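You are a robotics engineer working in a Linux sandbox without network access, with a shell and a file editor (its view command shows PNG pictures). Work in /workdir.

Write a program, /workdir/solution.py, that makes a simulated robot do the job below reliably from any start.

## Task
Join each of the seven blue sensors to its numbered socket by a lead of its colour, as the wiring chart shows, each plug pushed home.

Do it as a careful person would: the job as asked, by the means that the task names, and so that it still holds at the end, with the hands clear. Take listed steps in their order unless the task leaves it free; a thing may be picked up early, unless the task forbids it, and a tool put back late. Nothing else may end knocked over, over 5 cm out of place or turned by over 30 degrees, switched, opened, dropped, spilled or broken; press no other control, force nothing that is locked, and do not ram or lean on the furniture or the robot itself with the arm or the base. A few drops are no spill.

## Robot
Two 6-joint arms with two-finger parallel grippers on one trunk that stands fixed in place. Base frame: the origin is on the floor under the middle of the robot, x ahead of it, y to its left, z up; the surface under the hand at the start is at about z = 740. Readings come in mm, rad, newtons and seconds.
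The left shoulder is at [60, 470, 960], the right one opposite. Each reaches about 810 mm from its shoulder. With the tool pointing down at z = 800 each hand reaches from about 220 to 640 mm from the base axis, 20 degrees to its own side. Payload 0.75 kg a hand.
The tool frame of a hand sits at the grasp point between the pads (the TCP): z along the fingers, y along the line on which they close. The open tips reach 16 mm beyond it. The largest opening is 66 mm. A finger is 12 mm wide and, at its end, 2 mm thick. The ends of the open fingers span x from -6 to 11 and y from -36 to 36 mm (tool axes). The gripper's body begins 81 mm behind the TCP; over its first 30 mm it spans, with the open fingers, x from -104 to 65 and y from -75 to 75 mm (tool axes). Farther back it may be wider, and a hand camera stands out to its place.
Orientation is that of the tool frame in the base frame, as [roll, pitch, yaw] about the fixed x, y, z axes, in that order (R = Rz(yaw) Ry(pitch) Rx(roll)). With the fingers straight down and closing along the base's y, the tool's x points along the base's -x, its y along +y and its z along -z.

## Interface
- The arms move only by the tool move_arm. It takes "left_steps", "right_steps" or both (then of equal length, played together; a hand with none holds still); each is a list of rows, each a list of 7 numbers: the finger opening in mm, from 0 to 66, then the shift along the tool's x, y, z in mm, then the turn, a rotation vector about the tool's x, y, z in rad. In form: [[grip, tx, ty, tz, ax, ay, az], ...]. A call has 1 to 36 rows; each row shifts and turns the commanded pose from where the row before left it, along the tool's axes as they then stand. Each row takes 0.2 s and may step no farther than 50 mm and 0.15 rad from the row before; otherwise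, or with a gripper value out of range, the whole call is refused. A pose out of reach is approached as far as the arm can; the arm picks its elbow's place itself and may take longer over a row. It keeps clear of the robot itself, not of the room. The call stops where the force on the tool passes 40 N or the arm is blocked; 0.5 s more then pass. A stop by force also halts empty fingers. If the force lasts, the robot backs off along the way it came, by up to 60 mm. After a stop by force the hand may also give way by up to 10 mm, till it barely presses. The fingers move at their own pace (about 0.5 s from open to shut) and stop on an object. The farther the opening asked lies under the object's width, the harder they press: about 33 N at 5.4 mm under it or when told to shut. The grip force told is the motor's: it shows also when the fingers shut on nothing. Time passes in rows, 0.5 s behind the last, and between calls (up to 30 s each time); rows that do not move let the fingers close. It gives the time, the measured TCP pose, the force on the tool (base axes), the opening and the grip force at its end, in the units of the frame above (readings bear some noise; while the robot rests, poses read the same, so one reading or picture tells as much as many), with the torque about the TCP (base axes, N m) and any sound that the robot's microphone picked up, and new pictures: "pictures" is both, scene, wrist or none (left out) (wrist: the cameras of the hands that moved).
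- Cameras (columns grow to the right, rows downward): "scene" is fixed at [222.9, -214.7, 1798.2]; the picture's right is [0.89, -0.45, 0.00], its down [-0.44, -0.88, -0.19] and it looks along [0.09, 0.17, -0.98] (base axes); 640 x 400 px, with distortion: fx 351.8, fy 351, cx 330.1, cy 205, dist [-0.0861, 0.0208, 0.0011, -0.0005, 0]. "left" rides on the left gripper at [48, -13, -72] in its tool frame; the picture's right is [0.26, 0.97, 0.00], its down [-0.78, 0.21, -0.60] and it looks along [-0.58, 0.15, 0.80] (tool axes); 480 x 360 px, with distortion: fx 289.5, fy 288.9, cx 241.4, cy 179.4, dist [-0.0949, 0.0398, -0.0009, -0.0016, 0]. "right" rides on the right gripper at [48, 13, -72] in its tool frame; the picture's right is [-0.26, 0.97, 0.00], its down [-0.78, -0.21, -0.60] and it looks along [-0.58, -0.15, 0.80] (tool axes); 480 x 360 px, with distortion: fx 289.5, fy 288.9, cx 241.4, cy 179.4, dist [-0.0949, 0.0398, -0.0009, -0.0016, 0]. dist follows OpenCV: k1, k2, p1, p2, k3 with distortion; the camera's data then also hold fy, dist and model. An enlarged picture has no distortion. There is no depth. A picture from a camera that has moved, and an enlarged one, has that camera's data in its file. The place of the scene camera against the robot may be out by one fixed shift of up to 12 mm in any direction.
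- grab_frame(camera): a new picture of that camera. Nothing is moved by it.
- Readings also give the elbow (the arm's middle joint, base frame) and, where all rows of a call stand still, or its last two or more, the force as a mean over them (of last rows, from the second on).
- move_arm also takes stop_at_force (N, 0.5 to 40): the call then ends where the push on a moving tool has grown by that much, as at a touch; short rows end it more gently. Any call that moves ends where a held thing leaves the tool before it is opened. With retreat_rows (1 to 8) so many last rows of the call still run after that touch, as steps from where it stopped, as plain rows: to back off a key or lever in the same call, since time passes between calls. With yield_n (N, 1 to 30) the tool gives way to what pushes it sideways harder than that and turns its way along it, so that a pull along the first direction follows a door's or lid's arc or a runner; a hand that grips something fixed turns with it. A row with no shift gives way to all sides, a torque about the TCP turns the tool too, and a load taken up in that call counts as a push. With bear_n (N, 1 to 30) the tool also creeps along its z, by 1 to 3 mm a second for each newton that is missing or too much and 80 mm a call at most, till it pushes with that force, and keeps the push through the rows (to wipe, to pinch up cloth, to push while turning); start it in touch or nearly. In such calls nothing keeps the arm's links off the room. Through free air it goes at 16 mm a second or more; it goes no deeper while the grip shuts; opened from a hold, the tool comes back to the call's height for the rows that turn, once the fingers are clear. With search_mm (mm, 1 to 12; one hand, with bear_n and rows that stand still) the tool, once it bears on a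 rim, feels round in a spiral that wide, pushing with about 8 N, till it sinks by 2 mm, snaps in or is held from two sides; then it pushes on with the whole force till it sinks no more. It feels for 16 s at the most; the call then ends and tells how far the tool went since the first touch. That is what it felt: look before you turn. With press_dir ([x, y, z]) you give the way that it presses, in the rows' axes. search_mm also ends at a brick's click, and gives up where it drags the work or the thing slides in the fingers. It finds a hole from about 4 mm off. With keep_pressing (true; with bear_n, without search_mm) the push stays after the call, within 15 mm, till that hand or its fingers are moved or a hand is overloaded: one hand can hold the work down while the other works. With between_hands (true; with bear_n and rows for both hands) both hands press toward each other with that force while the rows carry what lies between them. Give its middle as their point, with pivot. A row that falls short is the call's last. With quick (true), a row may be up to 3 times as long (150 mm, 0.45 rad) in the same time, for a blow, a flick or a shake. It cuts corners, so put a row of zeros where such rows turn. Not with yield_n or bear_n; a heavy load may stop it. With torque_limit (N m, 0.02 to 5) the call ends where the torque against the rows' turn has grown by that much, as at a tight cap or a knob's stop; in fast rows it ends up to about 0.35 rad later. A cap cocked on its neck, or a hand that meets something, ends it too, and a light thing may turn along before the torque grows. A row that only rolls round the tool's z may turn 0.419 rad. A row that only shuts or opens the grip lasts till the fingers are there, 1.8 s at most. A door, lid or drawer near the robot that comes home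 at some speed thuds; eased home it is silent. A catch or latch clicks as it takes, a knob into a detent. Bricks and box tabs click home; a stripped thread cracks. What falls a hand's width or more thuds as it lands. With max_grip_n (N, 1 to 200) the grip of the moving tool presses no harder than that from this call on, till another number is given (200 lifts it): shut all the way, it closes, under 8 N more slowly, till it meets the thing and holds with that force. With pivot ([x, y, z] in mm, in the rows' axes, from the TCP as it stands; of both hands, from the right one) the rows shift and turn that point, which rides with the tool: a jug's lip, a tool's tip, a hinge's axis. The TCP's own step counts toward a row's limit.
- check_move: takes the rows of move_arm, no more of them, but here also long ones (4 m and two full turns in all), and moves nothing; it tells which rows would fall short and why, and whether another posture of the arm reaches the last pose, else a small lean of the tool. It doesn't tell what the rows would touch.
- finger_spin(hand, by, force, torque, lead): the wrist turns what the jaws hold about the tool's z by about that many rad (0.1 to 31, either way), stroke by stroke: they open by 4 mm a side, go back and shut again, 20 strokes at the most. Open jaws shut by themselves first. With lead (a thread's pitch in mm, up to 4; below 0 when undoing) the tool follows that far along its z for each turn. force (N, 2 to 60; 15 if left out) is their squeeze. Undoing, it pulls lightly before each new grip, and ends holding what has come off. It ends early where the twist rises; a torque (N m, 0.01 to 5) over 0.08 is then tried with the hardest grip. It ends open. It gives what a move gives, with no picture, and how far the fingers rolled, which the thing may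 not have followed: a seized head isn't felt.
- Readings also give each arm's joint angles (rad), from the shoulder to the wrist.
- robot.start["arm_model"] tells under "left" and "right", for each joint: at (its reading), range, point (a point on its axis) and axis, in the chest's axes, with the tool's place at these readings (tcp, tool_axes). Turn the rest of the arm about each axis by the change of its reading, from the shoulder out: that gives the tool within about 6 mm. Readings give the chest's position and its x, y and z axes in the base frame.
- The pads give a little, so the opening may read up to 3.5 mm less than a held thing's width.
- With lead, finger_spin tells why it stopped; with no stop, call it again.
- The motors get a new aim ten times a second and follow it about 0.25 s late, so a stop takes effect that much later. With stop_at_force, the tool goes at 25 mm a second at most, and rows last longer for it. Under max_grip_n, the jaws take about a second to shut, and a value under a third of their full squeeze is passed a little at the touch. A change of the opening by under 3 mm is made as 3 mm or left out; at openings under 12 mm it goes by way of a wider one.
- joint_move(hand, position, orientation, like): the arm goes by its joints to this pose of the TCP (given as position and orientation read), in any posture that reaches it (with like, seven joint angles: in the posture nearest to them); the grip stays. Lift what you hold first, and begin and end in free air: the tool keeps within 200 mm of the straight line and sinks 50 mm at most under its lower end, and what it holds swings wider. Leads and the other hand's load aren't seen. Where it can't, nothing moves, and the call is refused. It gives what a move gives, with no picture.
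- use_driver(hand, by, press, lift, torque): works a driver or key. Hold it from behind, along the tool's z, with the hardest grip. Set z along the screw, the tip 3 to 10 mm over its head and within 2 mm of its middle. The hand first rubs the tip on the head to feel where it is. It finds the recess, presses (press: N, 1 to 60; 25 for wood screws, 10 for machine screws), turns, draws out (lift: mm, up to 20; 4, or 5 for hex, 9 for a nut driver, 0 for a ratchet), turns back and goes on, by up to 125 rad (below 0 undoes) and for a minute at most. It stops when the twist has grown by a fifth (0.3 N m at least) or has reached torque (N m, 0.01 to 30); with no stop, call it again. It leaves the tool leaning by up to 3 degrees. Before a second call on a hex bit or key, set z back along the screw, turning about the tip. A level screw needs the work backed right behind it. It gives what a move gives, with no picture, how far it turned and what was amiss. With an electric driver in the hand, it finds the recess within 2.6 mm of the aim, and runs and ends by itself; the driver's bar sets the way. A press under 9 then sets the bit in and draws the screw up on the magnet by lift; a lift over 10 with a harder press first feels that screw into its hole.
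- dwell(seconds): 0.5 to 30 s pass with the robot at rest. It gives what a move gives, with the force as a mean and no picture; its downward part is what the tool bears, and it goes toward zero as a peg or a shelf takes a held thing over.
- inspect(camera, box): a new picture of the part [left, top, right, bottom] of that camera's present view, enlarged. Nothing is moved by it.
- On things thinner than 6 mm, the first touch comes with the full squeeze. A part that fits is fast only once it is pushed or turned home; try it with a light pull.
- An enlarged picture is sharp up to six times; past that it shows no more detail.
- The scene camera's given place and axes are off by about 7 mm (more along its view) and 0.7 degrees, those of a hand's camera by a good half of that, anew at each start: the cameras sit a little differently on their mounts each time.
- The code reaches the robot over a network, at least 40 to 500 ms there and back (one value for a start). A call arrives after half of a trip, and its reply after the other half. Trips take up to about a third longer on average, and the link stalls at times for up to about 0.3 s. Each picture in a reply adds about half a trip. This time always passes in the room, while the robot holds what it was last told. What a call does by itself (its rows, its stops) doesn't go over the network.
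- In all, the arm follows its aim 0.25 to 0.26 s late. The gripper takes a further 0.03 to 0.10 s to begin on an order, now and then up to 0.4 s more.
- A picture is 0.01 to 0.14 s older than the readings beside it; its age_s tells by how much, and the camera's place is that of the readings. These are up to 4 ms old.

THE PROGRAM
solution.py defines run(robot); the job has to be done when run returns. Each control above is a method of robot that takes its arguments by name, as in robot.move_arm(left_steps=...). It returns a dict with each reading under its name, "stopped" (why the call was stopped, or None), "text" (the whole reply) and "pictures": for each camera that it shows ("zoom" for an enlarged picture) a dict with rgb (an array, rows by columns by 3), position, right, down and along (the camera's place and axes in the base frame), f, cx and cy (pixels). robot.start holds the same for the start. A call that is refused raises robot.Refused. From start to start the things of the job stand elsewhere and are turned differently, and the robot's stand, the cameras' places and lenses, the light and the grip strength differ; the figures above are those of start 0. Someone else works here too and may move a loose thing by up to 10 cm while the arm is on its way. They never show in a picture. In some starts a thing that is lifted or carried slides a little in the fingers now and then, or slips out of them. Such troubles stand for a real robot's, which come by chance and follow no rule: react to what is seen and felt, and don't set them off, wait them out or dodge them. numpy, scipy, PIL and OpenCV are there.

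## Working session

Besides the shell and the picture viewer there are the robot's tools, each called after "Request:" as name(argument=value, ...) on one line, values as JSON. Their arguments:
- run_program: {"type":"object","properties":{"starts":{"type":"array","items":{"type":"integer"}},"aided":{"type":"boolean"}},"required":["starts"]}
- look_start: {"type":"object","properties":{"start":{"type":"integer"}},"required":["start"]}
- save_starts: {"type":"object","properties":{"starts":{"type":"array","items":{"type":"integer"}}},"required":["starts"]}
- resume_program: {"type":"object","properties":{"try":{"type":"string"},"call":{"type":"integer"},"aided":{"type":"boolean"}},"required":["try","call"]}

Start 0 reads:
clock: 0.0
left_position: [379.1, 173.8, 967.4]
left_orientation: [3.129, -0.012, 3.14]
left_contact_force: [-0.7, 0.4, -0.6]
left_wrist_torque: [-0.05, -0.04, -0.01]
left_finger_gap: 65.9
left_grip_force: 0.1
left_joint angles: [0.749, 0.3, 0.0, 1.48, 0.0, 1.381, 0.745]
left_elbow: [167.0, 370.9, 1228.9]
right_position: [322.5, -142.9, 1050.2]
right_orientation: [-3.129, -0.011, -3.138]
right_contact_force: [0.2, -0.8, -1.4]
right_wrist_torque: [0.04, -0.02, -0.01]
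right_finger_gap: 65.9
right_grip_force: 0.1
right_joint angles: [0.894, 0.218, 0.0, 1.319, 0.0, 1.621, 0.89]
right_elbow: [137.0, -374.0, 1240.0]
chest position: [-0.0, -0.2, 960.0]
chest axes: [[1.0, 0.0, 0.0], [0.0, 1.0, 0.0], [0.0, 0.0, 1.0]]
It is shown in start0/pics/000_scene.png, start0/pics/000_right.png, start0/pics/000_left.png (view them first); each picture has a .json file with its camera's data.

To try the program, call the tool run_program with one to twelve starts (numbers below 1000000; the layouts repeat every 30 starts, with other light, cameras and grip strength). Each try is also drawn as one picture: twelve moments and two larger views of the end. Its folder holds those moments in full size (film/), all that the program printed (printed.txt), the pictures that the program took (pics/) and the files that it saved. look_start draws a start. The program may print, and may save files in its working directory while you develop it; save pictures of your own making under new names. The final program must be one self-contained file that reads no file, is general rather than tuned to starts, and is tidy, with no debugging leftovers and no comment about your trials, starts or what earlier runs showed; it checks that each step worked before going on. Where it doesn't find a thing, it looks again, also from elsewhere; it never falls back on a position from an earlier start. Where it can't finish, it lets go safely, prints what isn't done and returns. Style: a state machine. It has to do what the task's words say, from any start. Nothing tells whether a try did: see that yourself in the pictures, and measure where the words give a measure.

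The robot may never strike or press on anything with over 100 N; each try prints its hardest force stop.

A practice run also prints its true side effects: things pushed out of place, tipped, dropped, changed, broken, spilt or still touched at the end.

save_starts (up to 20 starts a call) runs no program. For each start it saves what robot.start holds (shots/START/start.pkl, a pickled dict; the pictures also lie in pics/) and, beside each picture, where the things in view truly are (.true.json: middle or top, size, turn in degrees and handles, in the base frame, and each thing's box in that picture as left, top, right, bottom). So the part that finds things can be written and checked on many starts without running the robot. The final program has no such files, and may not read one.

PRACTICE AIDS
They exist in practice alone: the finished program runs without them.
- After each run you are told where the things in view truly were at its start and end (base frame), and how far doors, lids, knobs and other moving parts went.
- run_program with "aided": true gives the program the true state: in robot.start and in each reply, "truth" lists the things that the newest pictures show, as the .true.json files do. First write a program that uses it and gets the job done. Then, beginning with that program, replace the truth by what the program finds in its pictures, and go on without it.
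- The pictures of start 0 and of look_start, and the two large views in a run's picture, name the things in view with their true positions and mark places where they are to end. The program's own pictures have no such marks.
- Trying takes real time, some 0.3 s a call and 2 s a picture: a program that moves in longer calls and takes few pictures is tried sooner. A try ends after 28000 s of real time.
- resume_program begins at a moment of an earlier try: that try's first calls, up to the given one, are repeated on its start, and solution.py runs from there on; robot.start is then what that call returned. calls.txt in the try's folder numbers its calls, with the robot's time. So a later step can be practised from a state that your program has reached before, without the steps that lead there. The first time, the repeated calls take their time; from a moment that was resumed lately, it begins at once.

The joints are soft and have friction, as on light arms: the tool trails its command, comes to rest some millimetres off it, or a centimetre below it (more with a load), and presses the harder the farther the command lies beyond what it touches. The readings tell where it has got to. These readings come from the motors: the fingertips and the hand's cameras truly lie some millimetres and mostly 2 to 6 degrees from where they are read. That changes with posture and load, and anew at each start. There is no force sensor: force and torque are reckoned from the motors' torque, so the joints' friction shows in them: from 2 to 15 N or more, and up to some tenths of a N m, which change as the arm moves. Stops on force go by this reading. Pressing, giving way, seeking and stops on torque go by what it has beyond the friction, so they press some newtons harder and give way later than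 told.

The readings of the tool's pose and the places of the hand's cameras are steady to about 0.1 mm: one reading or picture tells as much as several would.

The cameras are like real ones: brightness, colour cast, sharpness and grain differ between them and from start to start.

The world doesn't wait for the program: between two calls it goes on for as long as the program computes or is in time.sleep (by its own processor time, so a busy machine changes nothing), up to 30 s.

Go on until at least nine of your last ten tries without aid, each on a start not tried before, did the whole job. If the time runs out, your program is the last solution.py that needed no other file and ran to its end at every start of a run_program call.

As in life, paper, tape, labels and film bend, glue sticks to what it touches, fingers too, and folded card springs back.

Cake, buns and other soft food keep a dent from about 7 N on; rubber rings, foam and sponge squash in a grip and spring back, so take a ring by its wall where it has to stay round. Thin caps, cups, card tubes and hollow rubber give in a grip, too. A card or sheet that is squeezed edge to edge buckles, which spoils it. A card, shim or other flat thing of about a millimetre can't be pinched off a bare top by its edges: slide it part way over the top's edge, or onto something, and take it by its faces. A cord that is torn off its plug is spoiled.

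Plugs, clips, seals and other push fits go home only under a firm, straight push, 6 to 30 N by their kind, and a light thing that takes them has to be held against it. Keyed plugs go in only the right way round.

```bash
cd /workdir; ls -laR . | head -50; cat start0/pics/*.json; nproc; free -g; python3 -V
```

```text
.:
total 16
drwxr-xr-x  4 agent agent 4096 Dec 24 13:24 .
drwxr-xr-x 22 root  root  4096 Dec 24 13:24 ..
drwxr-xr-x  2 agent agent 4096 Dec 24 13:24 pics
drwxr-xr-x  3 agent agent 4096 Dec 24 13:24 start0

./pics:
total 8
drwxr-xr-x 2 agent agent 4096 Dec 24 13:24 .
drwxr-xr-x 4 agent agent 4096 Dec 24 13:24 ..

./start0:
total 12
drwxr-xr-x 3 agent agent 4096 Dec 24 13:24 .
drwxr-xr-x 4 agent agent 4096 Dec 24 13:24 ..
drwxr-xr-x 2 agent agent 4096 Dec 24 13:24 pics

./start0/pics:
total 820
drwxr-xr-x 2 agent agent   4096 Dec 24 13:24 .
drwxr-xr-x 3 agent agent   4096 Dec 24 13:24 ..
-rw-r--r-- 1 agent agent    275 Jan  1  1970 000_left.json
-rw-r--r-- 1 agent agent 224998 Jan  1  1970 000_left.png
-rw-r--r-- 1 agent agent    278 Jan  1  1970 000_right.json
-rw-r--r-- 1 agent agent 249230 Jan  1  1970 000_right.png
-rw-r--r-- 1 agent agent    276 Jan  1  1970 000_scene.json
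-rw-r--r-- 1 agent agent 342975 Jan  1  1970 000_scene.png
{"position": [331.4, 159.9, 1040.6], "right": [-0.253, 0.9673, 0.0144], "down": [0.7841, 0.1964, 0.5887], "along": [0.5666, 0.1603, -0.8083], "f": 289.5, "cx": 241.4, "cy": 179.4, "fy": 288.9, "dist": [-0.0949, 0.0398, -0.0009, -0.0016, 0], "model": "radial", "age_s": 0.038}{"position": [275.2, -129.5, 1123.6], "right": [0.2531, 0.9673, -0.015], "down": [0.7828, -0.1956, 0.5908], "along": [0.5685, -0.1613, -0.8067], "f": 289.5, "cx": 241.4, "cy": 179.4, "fy": 288.9, "dist": [-0.0949, 0.0398, -0.0009, -0.0016, 0], "model": "radial", "age_s": 0.044}{"position": [222.9, -214.7, 1798.2], "right": [0.8922, -0.4516, 0.0], "down": [-0.4432, -0.8757, -0.1915], "along": [0.0865, 0.1709, -0.9815], "f": 351.8, "cx": 330.1, "cy": 205.0, "fy": 351.0, "dist": [-0.0861, 0.0208, 0.0011, -0.0005, 0], "model": "radial", "age_s": 0.025}2
               total        used        free      shared  buff/cache   available
Mem:               3           0           3           0           0           3
Swap:              0           0           0
Python 3.13.15
```

View /workdir/start0/pics/000_scene.png

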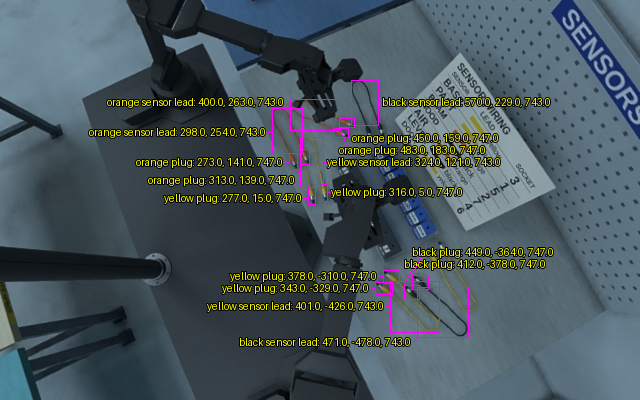

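View /workdir/start0/pics/000_right.png

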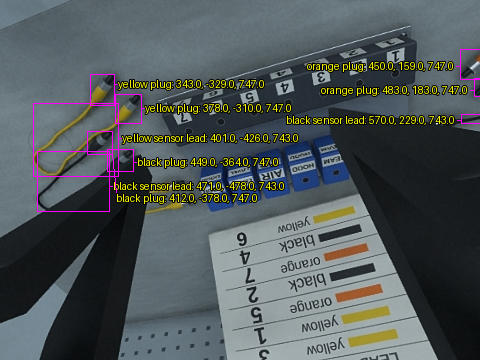

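View /workdir/start0/pics/000_left.png

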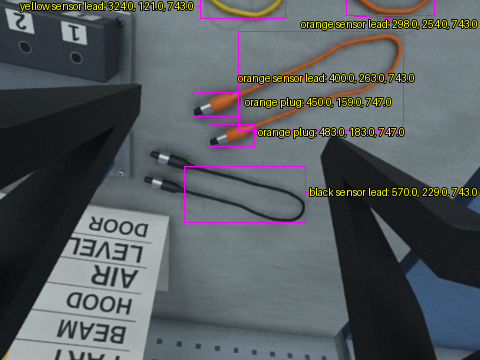

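Request:
save_starts(starts=[0,1,2,3,4,5,6,7,8,9,10,11,12,13,14,15,16,17,18,19])

```text
shots/0: start.pkl, pics/000_scene.true.json, pics/000_right.true.json, pics/000_left.true.json
shots/1: start.pkl, pics/000_scene.true.json, pics/000_right.true.json, pics/000_left.true.json
shots/2: start.pkl, pics/000_scene.true.json, pics/000_right.true.json, pics/000_left.true.json
shots/3: start.pkl, pics/000_scene.true.json, pics/000_right.true.json, pics/000_left.true.json
shots/4: start.pkl, pics/000_scene.true.json, pics/000_right.true.json, pics/000_left.true.json
shots/5: start.pkl, pics/000_scene.true.json, pics/000_right.true.json, pics/000_left.true.json
shots/6: start.pkl, pics/000_scene.true.json, pics/000_right.true.json, pics/000_left.true.json
shots/7: start.pkl, pics/000_scene.true.json, pics/000_right.true.json, pics/000_left.true.json
shots/8: start.pkl, pics/000_scene.true.json, pics/000_right.true.json, pics/000_left.true.json
shots/9: start.pkl, pics/000_scene.true.json, pics/000_right.true.json, pics/000_left.true.json
shots/10: start.pkl, pics/000_scene.true.json, pics/000_right.true.json, pics/000_left.true.json
shots/11: start.pkl, pics/000_scene.true.json, pics/000_right.true.json, pics/000_left.true.json
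shots/12: start.pkl, pics/000_scene.true.json, pics/000_right.true.json, pics/000_left.true.json
shots/13: start.pkl, pics/000_scene.true.json, pics/000_right.true.json, pics/000_left.true.json
shots/14: start.pkl, pics/000_scene.true.json, pics/000_right.true.json, pics/000_left.true.json
shots/15: start.pkl, pics/000_scene.true.json, pics/000_right.true.json, pics/000_left.true.json
shots/16: start.pkl, pics/000_scene.true.json, pics/000_right.true.json, pics/000_left.true.json
shots/17: start.pkl, pics/000_scene.true.json, pics/000_right.true.json, pics/000_left.true.json
shots/18: start.pkl, pics/000_scene.true.json, pics/000_right.true.json, pics/000_left.true.json
shots/19: start.pkl, pics/000_scene.true.json, pics/000_right.true.json, pics/000_left.true.json
```

Request:
look_start(start=1)

```text
clock: 0.0
left_position: [393.9, 210.1, 1015.5]
left_orientation: [3.131, -0.012, 3.138]
left_contact_force: [-0.1, -0.4, -0.3]
left_wrist_torque: [0.0, 0.07, 0.0]
left_finger_gap: 65.9
left_grip_force: 0.0
left_joint angles: [0.661, 0.232, 0.0, 1.415, 0.0, 1.51, 0.658]
left_elbow: [159.9, 392.0, 1238.0]
right_position: [268.1, -106.8, 1064.8]
right_orientation: [-3.128, -0.009, 3.14]
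right_contact_force: [-0.3, -0.1, -0.5]
right_wrist_torque: [0.02, -0.02, 0.03]
right_finger_gap: 65.9
right_grip_force: 0.0
right_joint angles: [1.051, 0.216, 0.0, 1.272, 0.0, 1.669, 1.051]
right_elbow: [121.2, -362.8, 1240.0]
chest position: [-0.0, -0.0, 960.1]
chest axes: [[1.0, 0.0, 0.0], [0.0, 1.0, 0.0], [0.0, 0.0, 1.0]]
pictures: runs/002_start1/pics/000_scene.png, runs/002_start1/pics/000_right.png, runs/002_start1/pics/000_left.png
```

```bash
cd /workdir; ls -R shots/0; cat shots/0/pics/*.true.json; python3 -c "
import pickle
s=pickle.load(open('shots/0/start.pkl','rb'))
for k,v in s.items():
    if k=='pictures':
        for c,p in v.items(): print(c,{a:(b if a!='rgb' else b.shape) for a,b in p.items()})
    else: print(k,repr(v))
"; pip list 2>/dev/null; fc-list | head -30
```

```text
shots/0:
pics
start.pkl

shots/0/pics:
000_left.json
000_left.png
000_left.true.json
000_right.json
000_right.png
000_right.true.json
000_scene.json
000_scene.png
000_scene.true.json
{"time_s": 0.0, "things": [{"name": "yellow sensor lead", "centre": [324.0, 121.0, 743.0], "corners": [[283.0, 40.0, 747.0], [322.0, 30.0, 747.0], [357.0, 183.0, 742.0], [331.0, 198.0, 742.0]], "top_z": 747.0, "box": [200, -8, 285, 18]}, {"name": "yellow plug", "centre": [277.0, 15.0, 747.0], "size": [15.0, 15.0, 51.0], "yaw": -15.0, "tilt": 90, "foot_top_z": [740.0, 755.0]}, {"name": "yellow plug", "centre": [316.0, 5.0, 747.0], "size": [15.0, 15.0, 51.0], "yaw": 167.0, "tilt": 90, "foot_top_z": [740.0, 755.0]}, {"name": "yellow sensor lead", "centre": [401.0, -426.0, 743.0], "corners": [[355.0, -352.0, 747.0], [412.0, -503.0, 742.0], [442.0, -493.0, 742.0], [390.0, -333.0, 747.0]], "top_z": 747.0}, {"name": "yellow plug", "centre": [343.0, -329.0, 747.0], "size": [15.0, 15.0, 51.0], "yaw": -152.0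, "tilt": 90, "foot_top_z": [740.0, 755.0]}, {"name": "yellow plug", "centre": [378.0, -310.0, 747.0], "size": [15.0, 15.0, 51.0], "yaw": 28.0, "tilt": 90, "foot_top_z": [740.0, 755.0]}, {"name": "orange sensor lead", "centre": [298.0, 254.0, 743.0], "corners": [[274.0, 166.0, 747.0], [314.0, 164.0, 747.0], [316.0, 324.0, 742.0], [286.0, 327.0, 742.0]], "top_z": 747.0, "box": [346, -6, 434, 15]}, {"name": "orange plug", "centre": [273.0, 141.0, 747.0], "size": [15.0, 15.0, 51.0], "yaw": -4.0, "tilt": 90, "foot_top_z": [740.0, 755.0]}, {"name": "orange plug", "centre": [313.0, 139.0, 747.0], "size": [15.0, 15.0, 51.0], "yaw": 178.0, "tilt": 90, "foot_top_z": [740.0, 755.0]}, {"name": "black sensor lead", "centre": [471.0, -478.0, 743.0], "corners": [[421.0, -402.0, 747.0], [485.0, -558.0, 742.0], [511.0, -546.0, 742.0], [458.0, -388.0, 747.0]], "top_z": 747.0}, {"name": "black plug", "centre": [412.0, -378.0, 747.0], "size": [15.0, 15.0, 51.0], "yaw": -160.0, "tilt": 90, "foot_top_z": [740.0, 755.0]}, {"name": "black plug", "centre": [449.0, -364.0, 747.0], "size": [15.0, 15.0, 51.0], "yaw": 21.0, "tilt": 90, "foot_top_z": [740.0, 755.0]}, {"name": "orange sensor lead", "centre": [400.0, 263.0, 743.0], "corners": [[345.0, 319.0, 742.0], [435.0, 180.0, 747.0], [468.0, 203.0, 747.0], [375.0, 329.0, 742.0]], "top_z": 747.0, "box": [238, 31, 403, 130]}, {"name": "orange plug", "centre": [450.0, 159.0, 747.0], "size": [15.0, 15.0, 51.0], "yaw": 35.0, "tilt": 90, "foot_top_z": [740.0, 755.0], "box": [193, 92, 241, 116]}, {"name": "orange plug", "centre": [483.0, 183.0, 747.0], "size": [15.0, 15.0, 51.0], "yaw": -143.0, "tilt": 90, "foot_top_z": [740.0, 755.0], "box": [209, 124, 254, 146]}, {"name": "black sensor lead", "centre": [570.0, 229.0, 743.0], "corners": [[536.0, 145.0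, 747.0], [575.0, 138.0, 747.0], [596.0, 298.0, 742.0], [567.0, 302.0, 742.0]], "top_z": 747.0, "box": [184, 166, 305, 222]}]}{"time_s": 0.0, "things": [{"name": "yellow sensor lead", "centre": [324.0, 121.0, 743.0], "corners": [[283.0, 40.0, 747.0], [322.0, 30.0, 747.0], [357.0, 183.0, 742.0], [331.0, 198.0, 742.0]], "top_z": 747.0}, {"name": "yellow plug", "centre": [277.0, 15.0, 747.0], "size": [15.0, 15.0, 51.0], "yaw": -15.0, "tilt": 90, "foot_top_z": [740.0, 755.0]}, {"name": "yellow plug", "centre": [316.0, 5.0, 747.0], "size": [15.0, 15.0, 51.0], "yaw": 167.0, "tilt": 90, "foot_top_z": [740.0, 755.0]}, {"name": "yellow sensor lead", "centre": [401.0, -426.0, 743.0], "corners": [[355.0, -352.0, 747.0], [412.0, -503.0, 742.0], [442.0, -493.0, 742.0], [390.0, -333.0, 747.0]], "top_z": 747.0, "box": [33, 103, 118, 176]}, {"name": "yellow plug", "centre": [343.0, -329.0, 747.0], "size": [15.0, 15.0, 51.0], "yaw": -152.0, "tilt": 90, "foot_top_z": [740.0, 755.0], "box": [90, 74, 114, 105]}, {"name": "yellow plug", "centre": [378.0, -310.0, 747.0], "size": [15.0, 15.0, 51.0], "yaw": 28.0, "tilt": 90, "foot_top_z": [740.0, 755.0], "box": [115, 94, 141, 123]}, {"name": "orange sensor lead", "centre": [298.0, 254.0, 743.0], "corners": [[274.0, 166.0, 747.0], [314.0, 164.0, 747.0], [316.0, 324.0, 742.0], [286.0, 327.0, 742.0]], "top_z": 747.0}, {"name": "orange plug", "centre": [273.0, 141.0, 747.0], "size": [15.0, 15.0, 51.0], "yaw": -4.0, "tilt": 90, "foot_top_z": [740.0, 755.0]}, {"name": "orange plug", "centre": [313.0, 139.0, 747.0], "size": [15.0, 15.0, 51.0], "yaw": 178.0, "tilt": 90, "foot_top_z": [740.0, 755.0]}, {"name": "black sensor lead", "centre": [471.0, -478.0, 743.0], "corners": [[421.0, -402.0, 747.0], [485.0, -558.0, 742.0], [511.0, -546.0, 742.0], [458.0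, -388.0, 747.0]], "top_z": 747.0, "box": [37, 151, 109, 211]}, {"name": "black plug", "centre": [412.0, -378.0, 747.0], "size": [15.0, 15.0, 51.0], "yaw": -160.0, "tilt": 90, "foot_top_z": [740.0, 755.0], "box": [87, 131, 112, 154]}, {"name": "black plug", "centre": [449.0, -364.0, 747.0], "size": [15.0, 15.0, 51.0], "yaw": 21.0, "tilt": 90, "foot_top_z": [740.0, 755.0], "box": [107, 149, 133, 171]}, {"name": "orange sensor lead", "centre": [400.0, 263.0, 743.0], "corners": [[345.0, 319.0, 742.0], [435.0, 180.0, 747.0], [468.0, 203.0, 747.0], [375.0, 329.0, 742.0]], "top_z": 747.0}, {"name": "orange plug", "centre": [450.0, 159.0, 747.0], "size": [15.0, 15.0, 51.0], "yaw": 35.0, "tilt": 90, "foot_top_z": [740.0, 755.0], "box": [460, 49, 487, 79]}, {"name": "orange plug", "centre": [483.0, 183.0, 747.0], "size": [15.0, 15.0, 51.0], "yaw": -143.0, "tilt": 90, "foot_top_z": [740.0, 755.0], "box": [474, 78, 487, 96]}, {"name": "black sensor lead", "centre": [570.0, 229.0, 743.0], "corners": [[536.0, 145.0, 747.0], [575.0, 138.0, 747.0], [596.0, 298.0, 742.0], [567.0, 302.0, 742.0]], "top_z": 747.0, "box": [461, 114, 487, 123]}]}{"time_s": 0.0, "things": [{"name": "yellow sensor lead", "centre": [324.0, 121.0, 743.0], "corners": [[283.0, 40.0, 747.0], [322.0, 30.0, 747.0], [357.0, 183.0, 742.0], [331.0, 198.0, 742.0]], "top_z": 747.0, "box": [300, 137, 323, 187]}, {"name": "yellow plug", "centre": [277.0, 15.0, 747.0], "size": [15.0, 15.0, 51.0], "yaw": -15.0, "tilt": 90, "foot_top_z": [740.0, 755.0], "box": [308, 187, 315, 204]}, {"name": "yellow plug", "centre": [316.0, 5.0, 747.0], "size": [15.0, 15.0, 51.0], "yaw": 167.0, "tilt": 90, "foot_top_z": [740.0, 755.0], "box": [321, 184, 327, 201]}, {"name": "yellow sensor lead", "centre": [401.0, -426.0, 743.0], "corners": [[355.0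, -352.0, 747.0], [412.0, -503.0, 742.0], [442.0, -493.0, 742.0], [390.0, -333.0, 747.0]], "top_z": 747.0, "box": [390, 281, 439, 332]}, {"name": "yellow plug", "centre": [343.0, -329.0, 747.0], "size": [15.0, 15.0, 51.0], "yaw": -152.0, "tilt": 90, "foot_top_z": [740.0, 755.0], "box": [375, 282, 392, 294]}, {"name": "yellow plug", "centre": [378.0, -310.0, 747.0], "size": [15.0, 15.0, 51.0], "yaw": 28.0, "tilt": 90, "foot_top_z": [740.0, 755.0], "box": [383, 270, 399, 283]}, {"name": "orange sensor lead", "centre": [298.0, 254.0, 743.0], "corners": [[274.0, 166.0, 747.0], [314.0, 164.0, 747.0], [316.0, 324.0, 742.0], [286.0, 327.0, 742.0]], "top_z": 747.0, "box": [272, 108, 302, 153]}, {"name": "orange plug", "centre": [273.0, 141.0, 747.0], "size": [15.0, 15.0, 51.0], "yaw": -4.0, "tilt": 90, "foot_top_z": [740.0, 755.0], "box": [289, 153, 297, 169]}, {"name": "orange plug", "centre": [313.0, 139.0, 747.0], "size": [15.0, 15.0, 51.0], "yaw": 178.0, "tilt": 90, "foot_top_z": [740.0, 755.0], "box": [301, 149, 309, 164]}, {"name": "black sensor lead", "centre": [471.0, -478.0, 743.0], "corners": [[421.0, -402.0, 747.0], [485.0, -558.0, 742.0], [511.0, -546.0, 742.0], [458.0, -388.0, 747.0]], "top_z": 747.0, "box": [417, 287, 468, 337]}, {"name": "black plug", "centre": [412.0, -378.0, 747.0], "size": [15.0, 15.0, 51.0], "yaw": -160.0, "tilt": 90, "foot_top_z": [740.0, 755.0], "box": [404, 285, 419, 299]}, {"name": "black plug", "centre": [449.0, -364.0, 747.0], "size": [15.0, 15.0, 51.0], "yaw": 21.0, "tilt": 90, "foot_top_z": [740.0, 755.0], "box": [412, 275, 428, 289]}, {"name": "orange sensor lead", "centre": [400.0, 263.0, 743.0], "corners": [[345.0, 319.0, 742.0], [435.0, 180.0, 747.0], [468.0, 203.0, 747.0], [375.0, 329.0, 742.0]], "top_z": 747.0, "box": [290, 99, 339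, 130]}, {"name": "orange plug", "centre": [450.0, 159.0, 747.0], "size": [15.0, 15.0, 51.0], "yaw": 35.0, "tilt": 90, "foot_top_z": [740.0, 755.0], "box": [333, 128, 348, 137]}, {"name": "orange plug", "centre": [483.0, 183.0, 747.0], "size": [15.0, 15.0, 51.0], "yaw": -143.0, "tilt": 90, "foot_top_z": [740.0, 755.0], "box": [339, 118, 354, 127]}, {"name": "black sensor lead", "centre": [570.0, 229.0, 743.0], "corners": [[536.0, 145.0, 747.0], [575.0, 138.0, 747.0], [596.0, 298.0, 742.0], [567.0, 302.0, 742.0]], "top_z": 747.0, "box": [351, 80, 378, 125]}]}stopped None
text 'clock: 0.0\nleft_position: [379.1, 173.8, 967.4]\nleft_orientation: [3.129, -0.012, 3.14]\nleft_contact_force: [-0.7, 0.4, -0.6]\nleft_wrist_torque: [-0.05, -0.04, -0.01]\nleft_finger_gap: 65.9\nleft_grip_force: 0.1\nleft_joint angles: [0.749, 0.3, 0.0, 1.48, 0.0, 1.381, 0.745]\nleft_elbow: [167.0, 370.9, 1228.9]\nright_position: [322.5, -142.9, 1050.2]\nright_orientation: [-3.129, -0.011, -3.138]\nright_contact_force: [0.2, -0.8, -1.4]\nright_wrist_torque: [0.04, -0.02, -0.01]\nright_finger_gap: 65.9\nright_grip_force: 0.1\nright_joint angles: [0.894, 0.218, 0.0, 1.319, 0.0, 1.621, 0.89]\nright_elbow: [137.0, -374.0, 1240.0]\nchest position: [-0.0, -0.2, 960.0]\nchest axes: [[1.0, 0.0, 0.0], [0.0, 1.0, 0.0], [0.0, 0.0, 1.0]]'
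clock 0.0
left_position [379.1, 173.8, 967.4]
left_orientation [3.129, -0.012, 3.14]
left_contact_force [-0.7, 0.4, -0.6]
left_wrist_torque [-0.05, -0.04, -0.01]
left_finger_gap 65.9
left_grip_force 0.1
left_joint angles [0.749, 0.3, 0.0, 1.48, 0.0, 1.381, 0.745]
left_elbow [167.0, 370.9, 1228.9]
right_position [322.5, -142.9, 1050.2]
right_orientation [-3.129, -0.011, -3.138]
right_contact_force [0.2, -0.8, -1.4]
right_wrist_torque [0.04, -0.02, -0.01]
right_finger_gap 65.9
right_grip_force 0.1
right_joint angles [0.894, 0.218, 0.0, 1.319, 0.0, 1.621, 0.89]
right_elbow [137.0, -374.0, 1240.0]
chest position [-0.0, -0.2, 960.0]
chest axes [[1.0, 0.0, 0.0], [0.0, 1.0, 0.0], [0.0, 0.0, 1.0]]
scene {'position': array([ 222.9, -214.7, 1798.2]), 'right': array([ 0.8922, -0.4516,  0.    ]), 'down': array([-0.4432, -0.8757, -0.1915]), 'along': array([ 0.0865,  0.1709, -0.9815]), 'f': 351.8, 'cx': 330.1, 'cy': 205.0, 'fy': 351.0, 'dist': array([-0.0861,  0.0208,  0.0011, -0.0005,  0.    ]), 'model': 'radial', 'age_s': 0.025, 'rgb': (400, 640, 3)}
right {'position': array([ 275.2, -129.5, 1123.6]), 'right': array([ 0.2531,  0.9673, -0.015 ]), 'down': array([ 0.7828, -0.1956,  0.5908]), 'along': array([ 0.5685, -0.1613, -0.8067]), 'f': 289.5, 'cx': 241.4, 'cy': 179.4, 'fy': 288.9, 'dist': array([-0.0949,  0.0398, -0.0009, -0.0016,  0.    ]), 'model': 'radial', 'age_s': 0.044, 'rgb': (360, 480, 3)}
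left {'position': array([ 331.4,  159.9, 1040.6]), 'right': array([-0.253 ,  0.9673,  0.0144]), 'down': array([0.7841, 0.1964, 0.5887]), 'along': array([ 0.5666,  0.1603, -0.8083]), 'f': 289.5, 'cx': 241.4, 'cy': 179.4, 'fy': 288.9, 'dist': array([-0.0949,  0.0398, -0.0009, -0.0016,  0.    ]), 'model': 'radial', 'age_s': 0.038, 'rgb': (360, 480, 3)}
arm_model {'left': {'at': [0.7484, 0.29932, 0.0, 1.47952, 0.00052, 1.38021, 0.74491], 'range': [[-3.05433, 3.05433], [-1.81514, 1.22173], [0.0, 0.0], [0.03491, 3.10669], [-3.05433, 3.05433], [-1.8326, 2.19911], [-3.05433, 3.05433]], 'point': [[60.0, 470.0, -48.0], [60.0, 470.0, 0.0], [60.0, 470.0, 0.0], [166.5, 371.1, 269.1], [309.9, 237.9, 227.8], [381.6, 171.4, 207.1], [380.2, 172.6, 102.4]], 'axis': [[0.0, 0.0, -1.0], [0.6805, 0.7328, 0.0], [0.0, 0.0, 0.0], [0.6805, 0.7328, 0.0], [-0.717, 0.6658, 0.2066], [0.6804, 0.7329, -0.0005], [0.0132, -0.0116, 0.9998]], 'slides': [False, False, False, False, False, False, False], 'tcp': [379.1, 173.7, 7.4], 'tool_axes': [[-0.9999, 0.0025, 0.0124], [0.0026, 0.9999, 0.0115], [-0.0124, 0.0116, -0.9999]]}, 'right': {'at': [0.89413, 0.21747, 0.0, 1.32017, 0.0007, 1.62071, 0.89012], 'range': [[-3.05433, 3.05433], [-1.81514, 1.22173], [0.0, 0.0], [0.03491, 3.10669], [-3.05433, 3.05433], [-1.8326, 2.19911], [-3.05433, 3.05433]], 'point': [[60.0, -470.0, -48.1], [60.0, -470.0, 0.0], [60.0, -470.0, 0.0], [136.9, -374.2, 280.1], [262.1, -218.3, 286.7], [324.7, -140.4, 290.1], [323.5, -141.7, 185.3]], 'axis': [[0.0, 0.0, 1.0], [-0.7797, 0.6261, 0.0], [0.0, 0.0, 0.0], [-0.7797, 0.6261, 0.0], [0.6258, 0.7793, 0.0332], [-0.7797, 0.6261, 0.0007], [-0.0111, -0.0126, -0.9999]], 'slides': [False, False, False, False, False, False, False], 'tcp': [322.5, -142.9, 90.3], 'tool_axes': [[-0.9999, -0.0033, 0.0103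], [-0.0034, 0.9999, -0.0126], [-0.0103, -0.0126, -0.9999]]}}bash: fc-list: command not found
```

View /workdir/runs/002_start1/pics/000_scene.png

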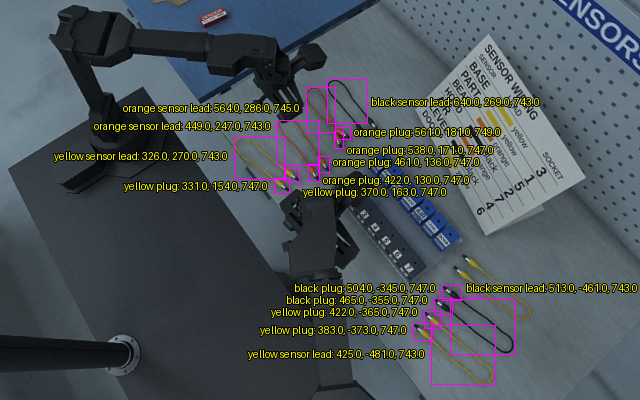

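View /workdir/v/sc0.png

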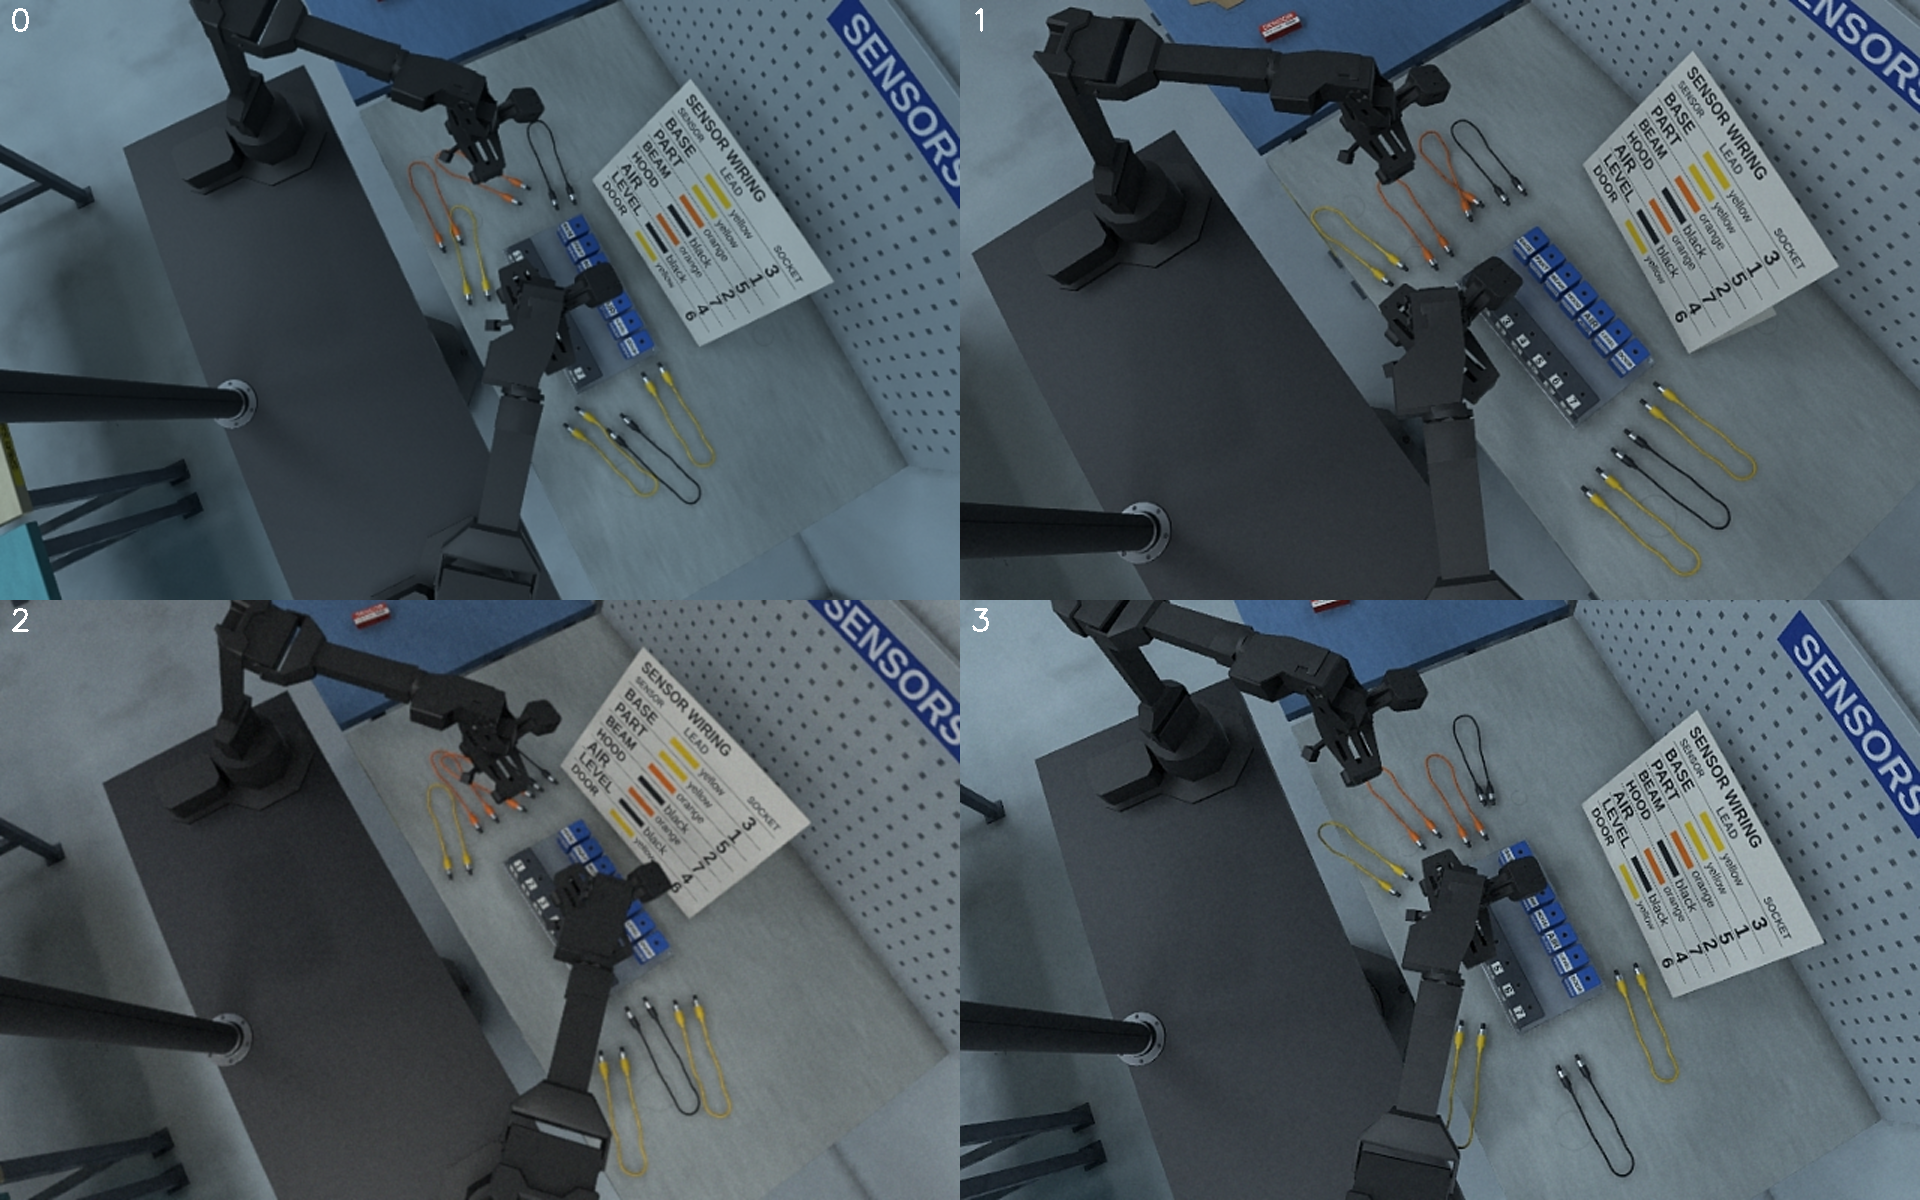

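View /workdir/v/sc4.png

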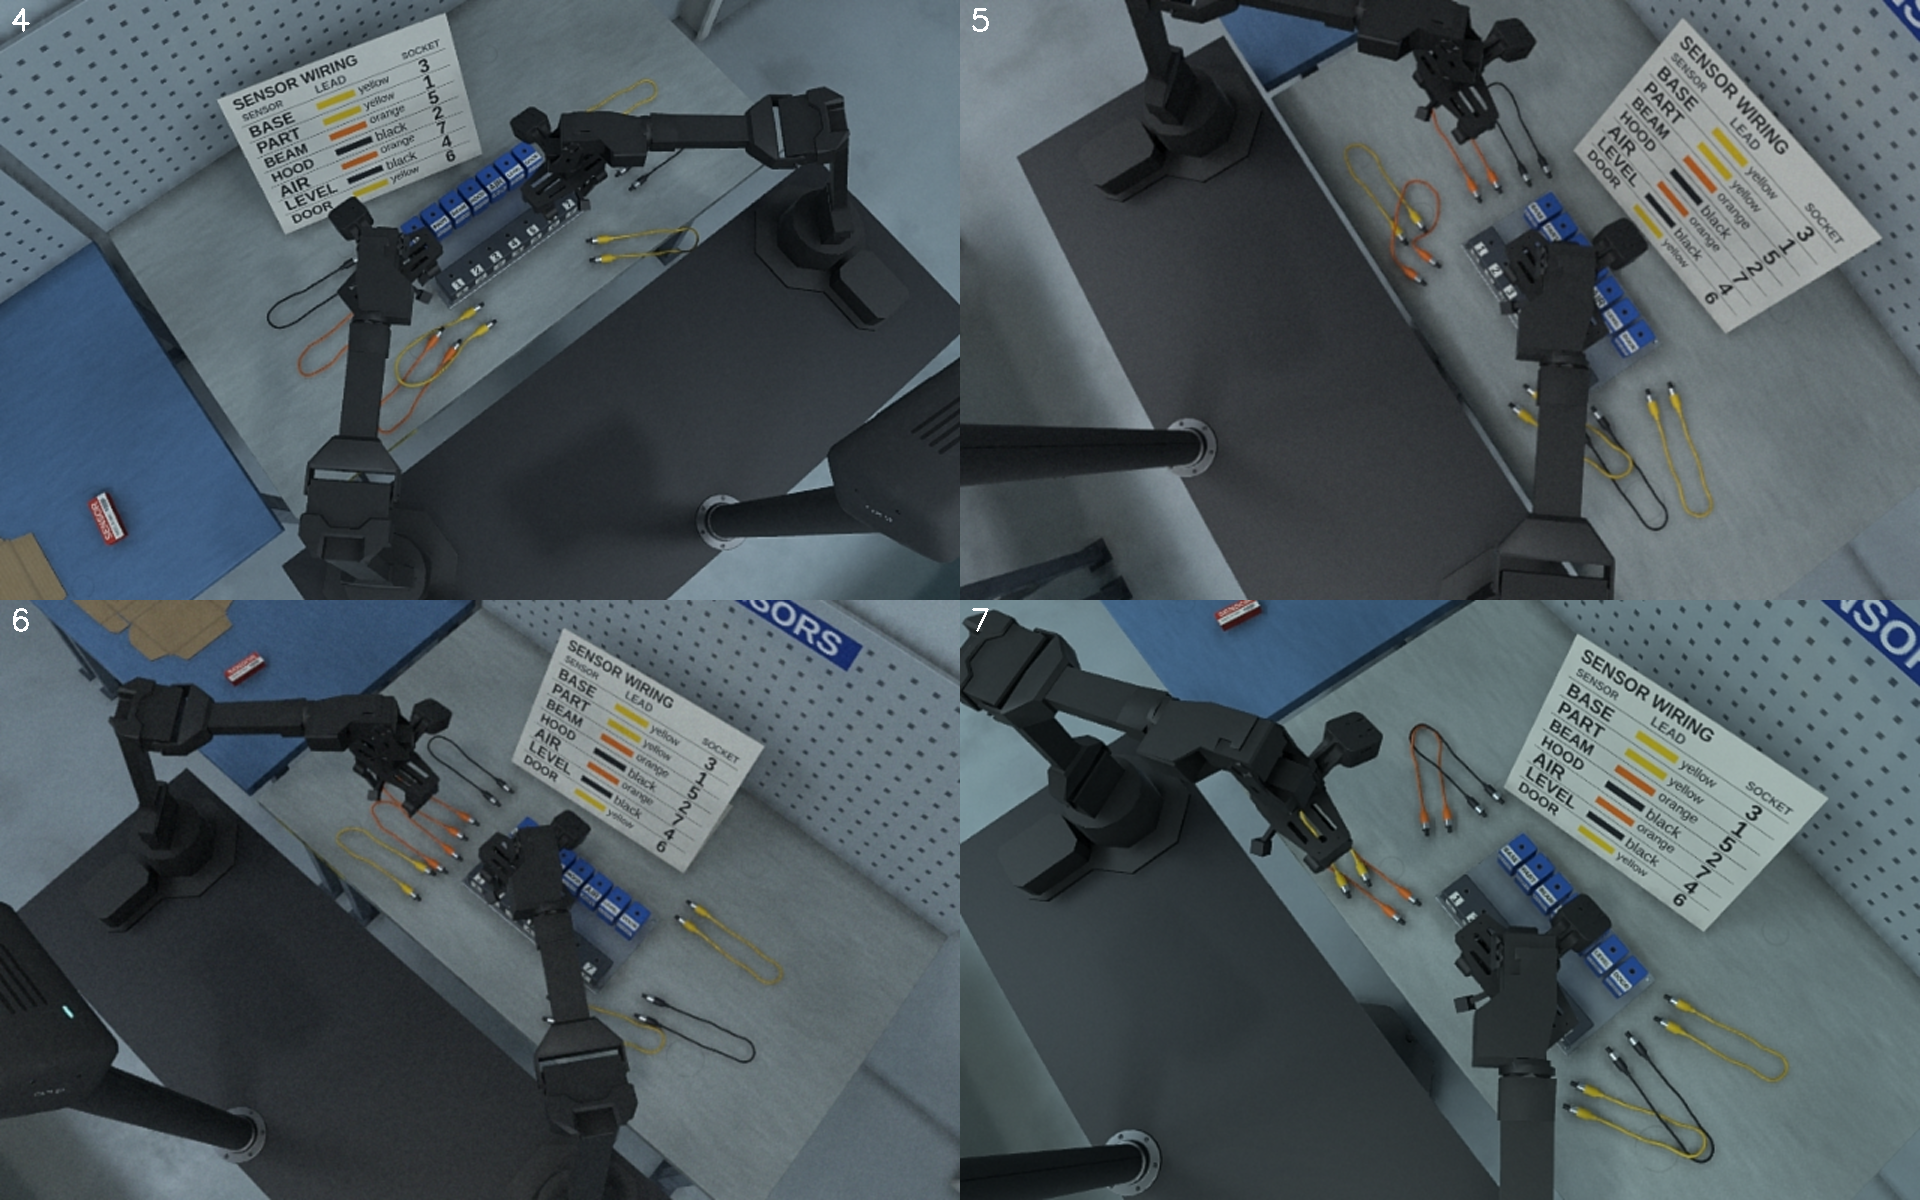

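View /workdir/v/sc8.png

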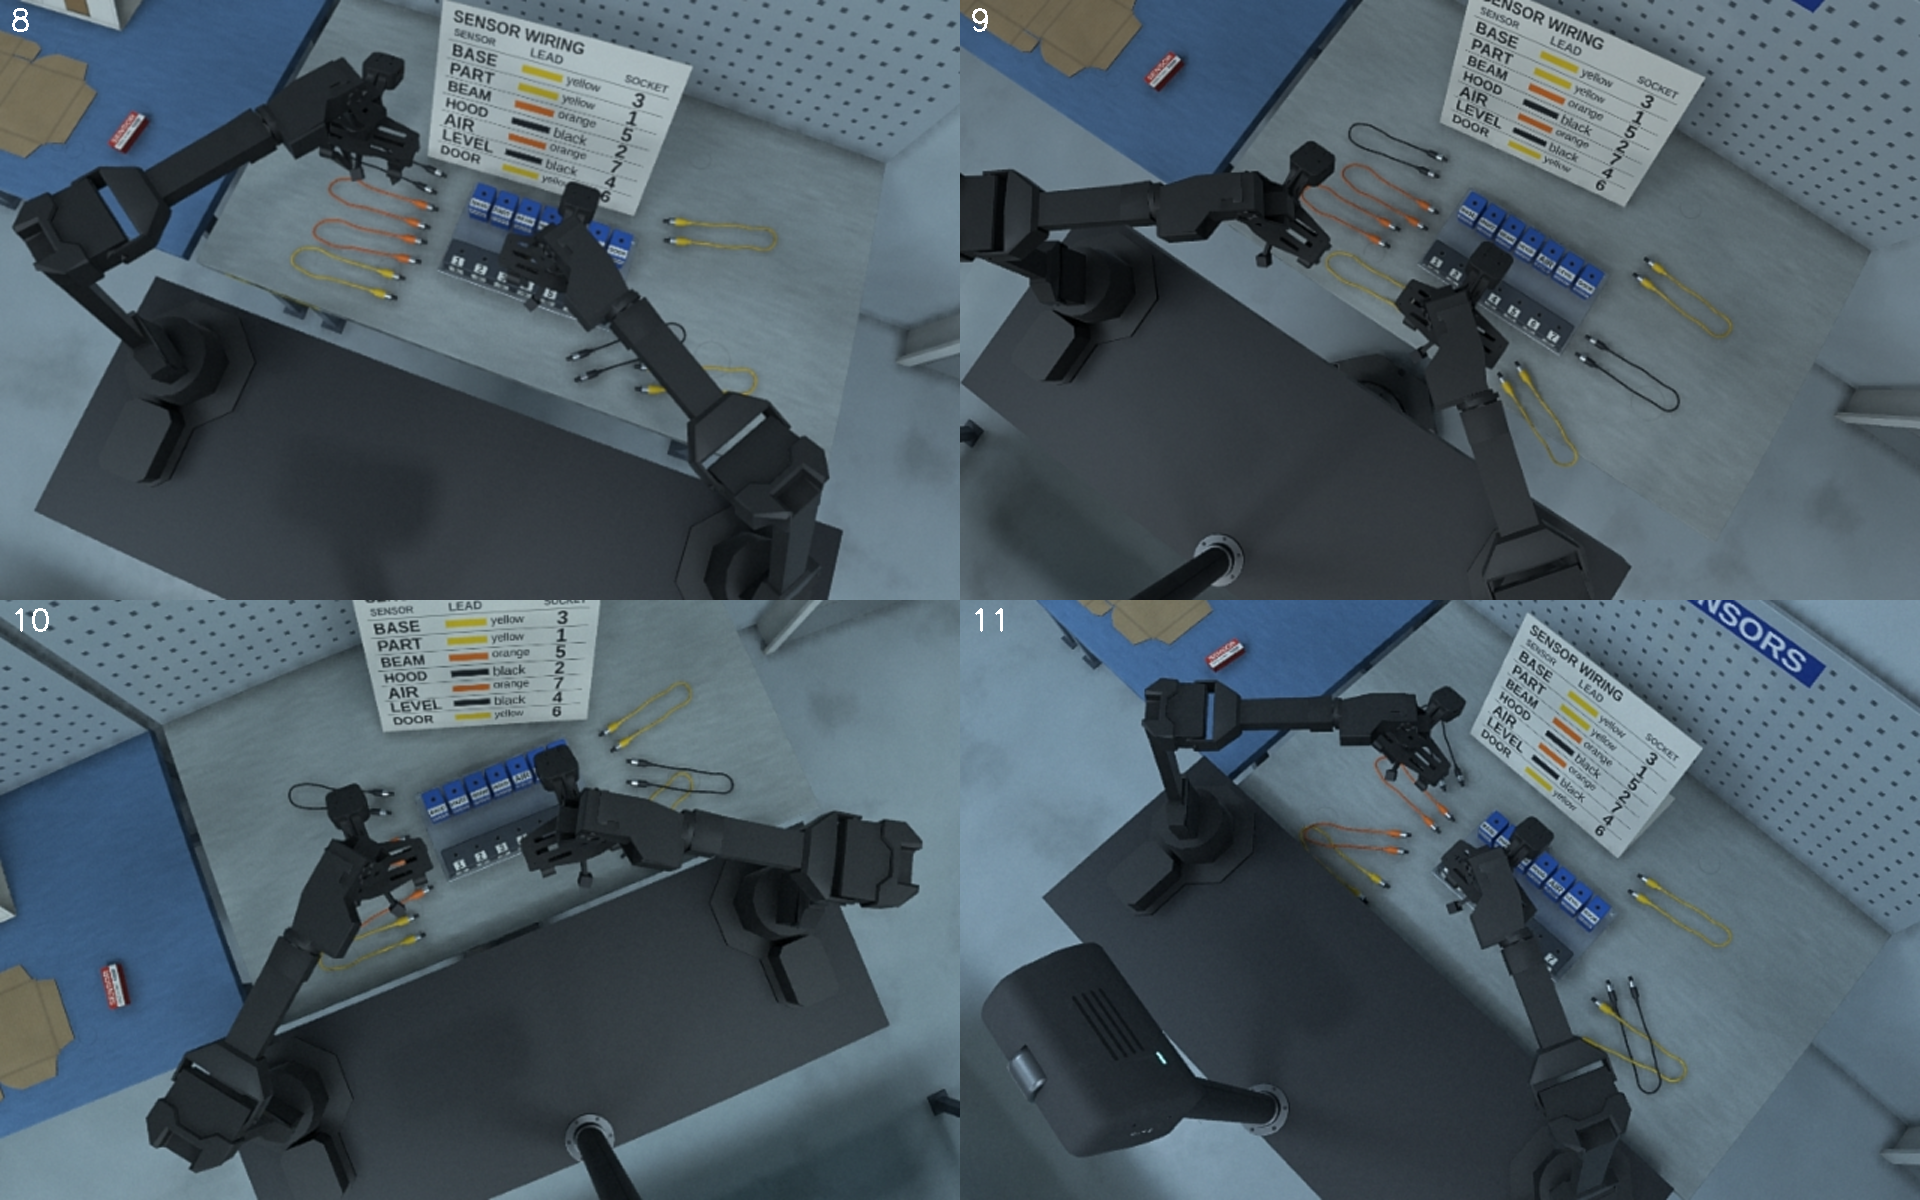

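Request:
save_starts(starts=[20,21,22,23,24,25,26,27,28,29])

```text
shots/20: start.pkl, pics/000_scene.true.json, pics/000_right.true.json, pics/000_left.true.json
shots/21: start.pkl, pics/000_scene.true.json, pics/000_right.true.json, pics/000_left.true.json
shots/22: start.pkl, pics/000_scene.true.json, pics/000_right.true.json, pics/000_left.true.json
shots/23: start.pkl, pics/000_scene.true.json, pics/000_right.true.json, pics/000_left.true.json
shots/24: start.pkl, pics/000_scene.true.json, pics/000_right.true.json, pics/000_left.true.json
shots/25: start.pkl, pics/000_scene.true.json, pics/000_right.true.json, pics/000_left.true.json
shots/26: start.pkl, pics/000_scene.true.json, pics/000_right.true.json, pics/000_left.true.json
shots/27: start.pkl, pics/000_scene.true.json, pics/000_right.true.json, pics/000_left.true.json
shots/28: start.pkl, pics/000_scene.true.json, pics/000_right.true.json, pics/000_left.true.json
shots/29: start.pkl, pics/000_scene.true.json, pics/000_right.true.json, pics/000_left.true.json
```

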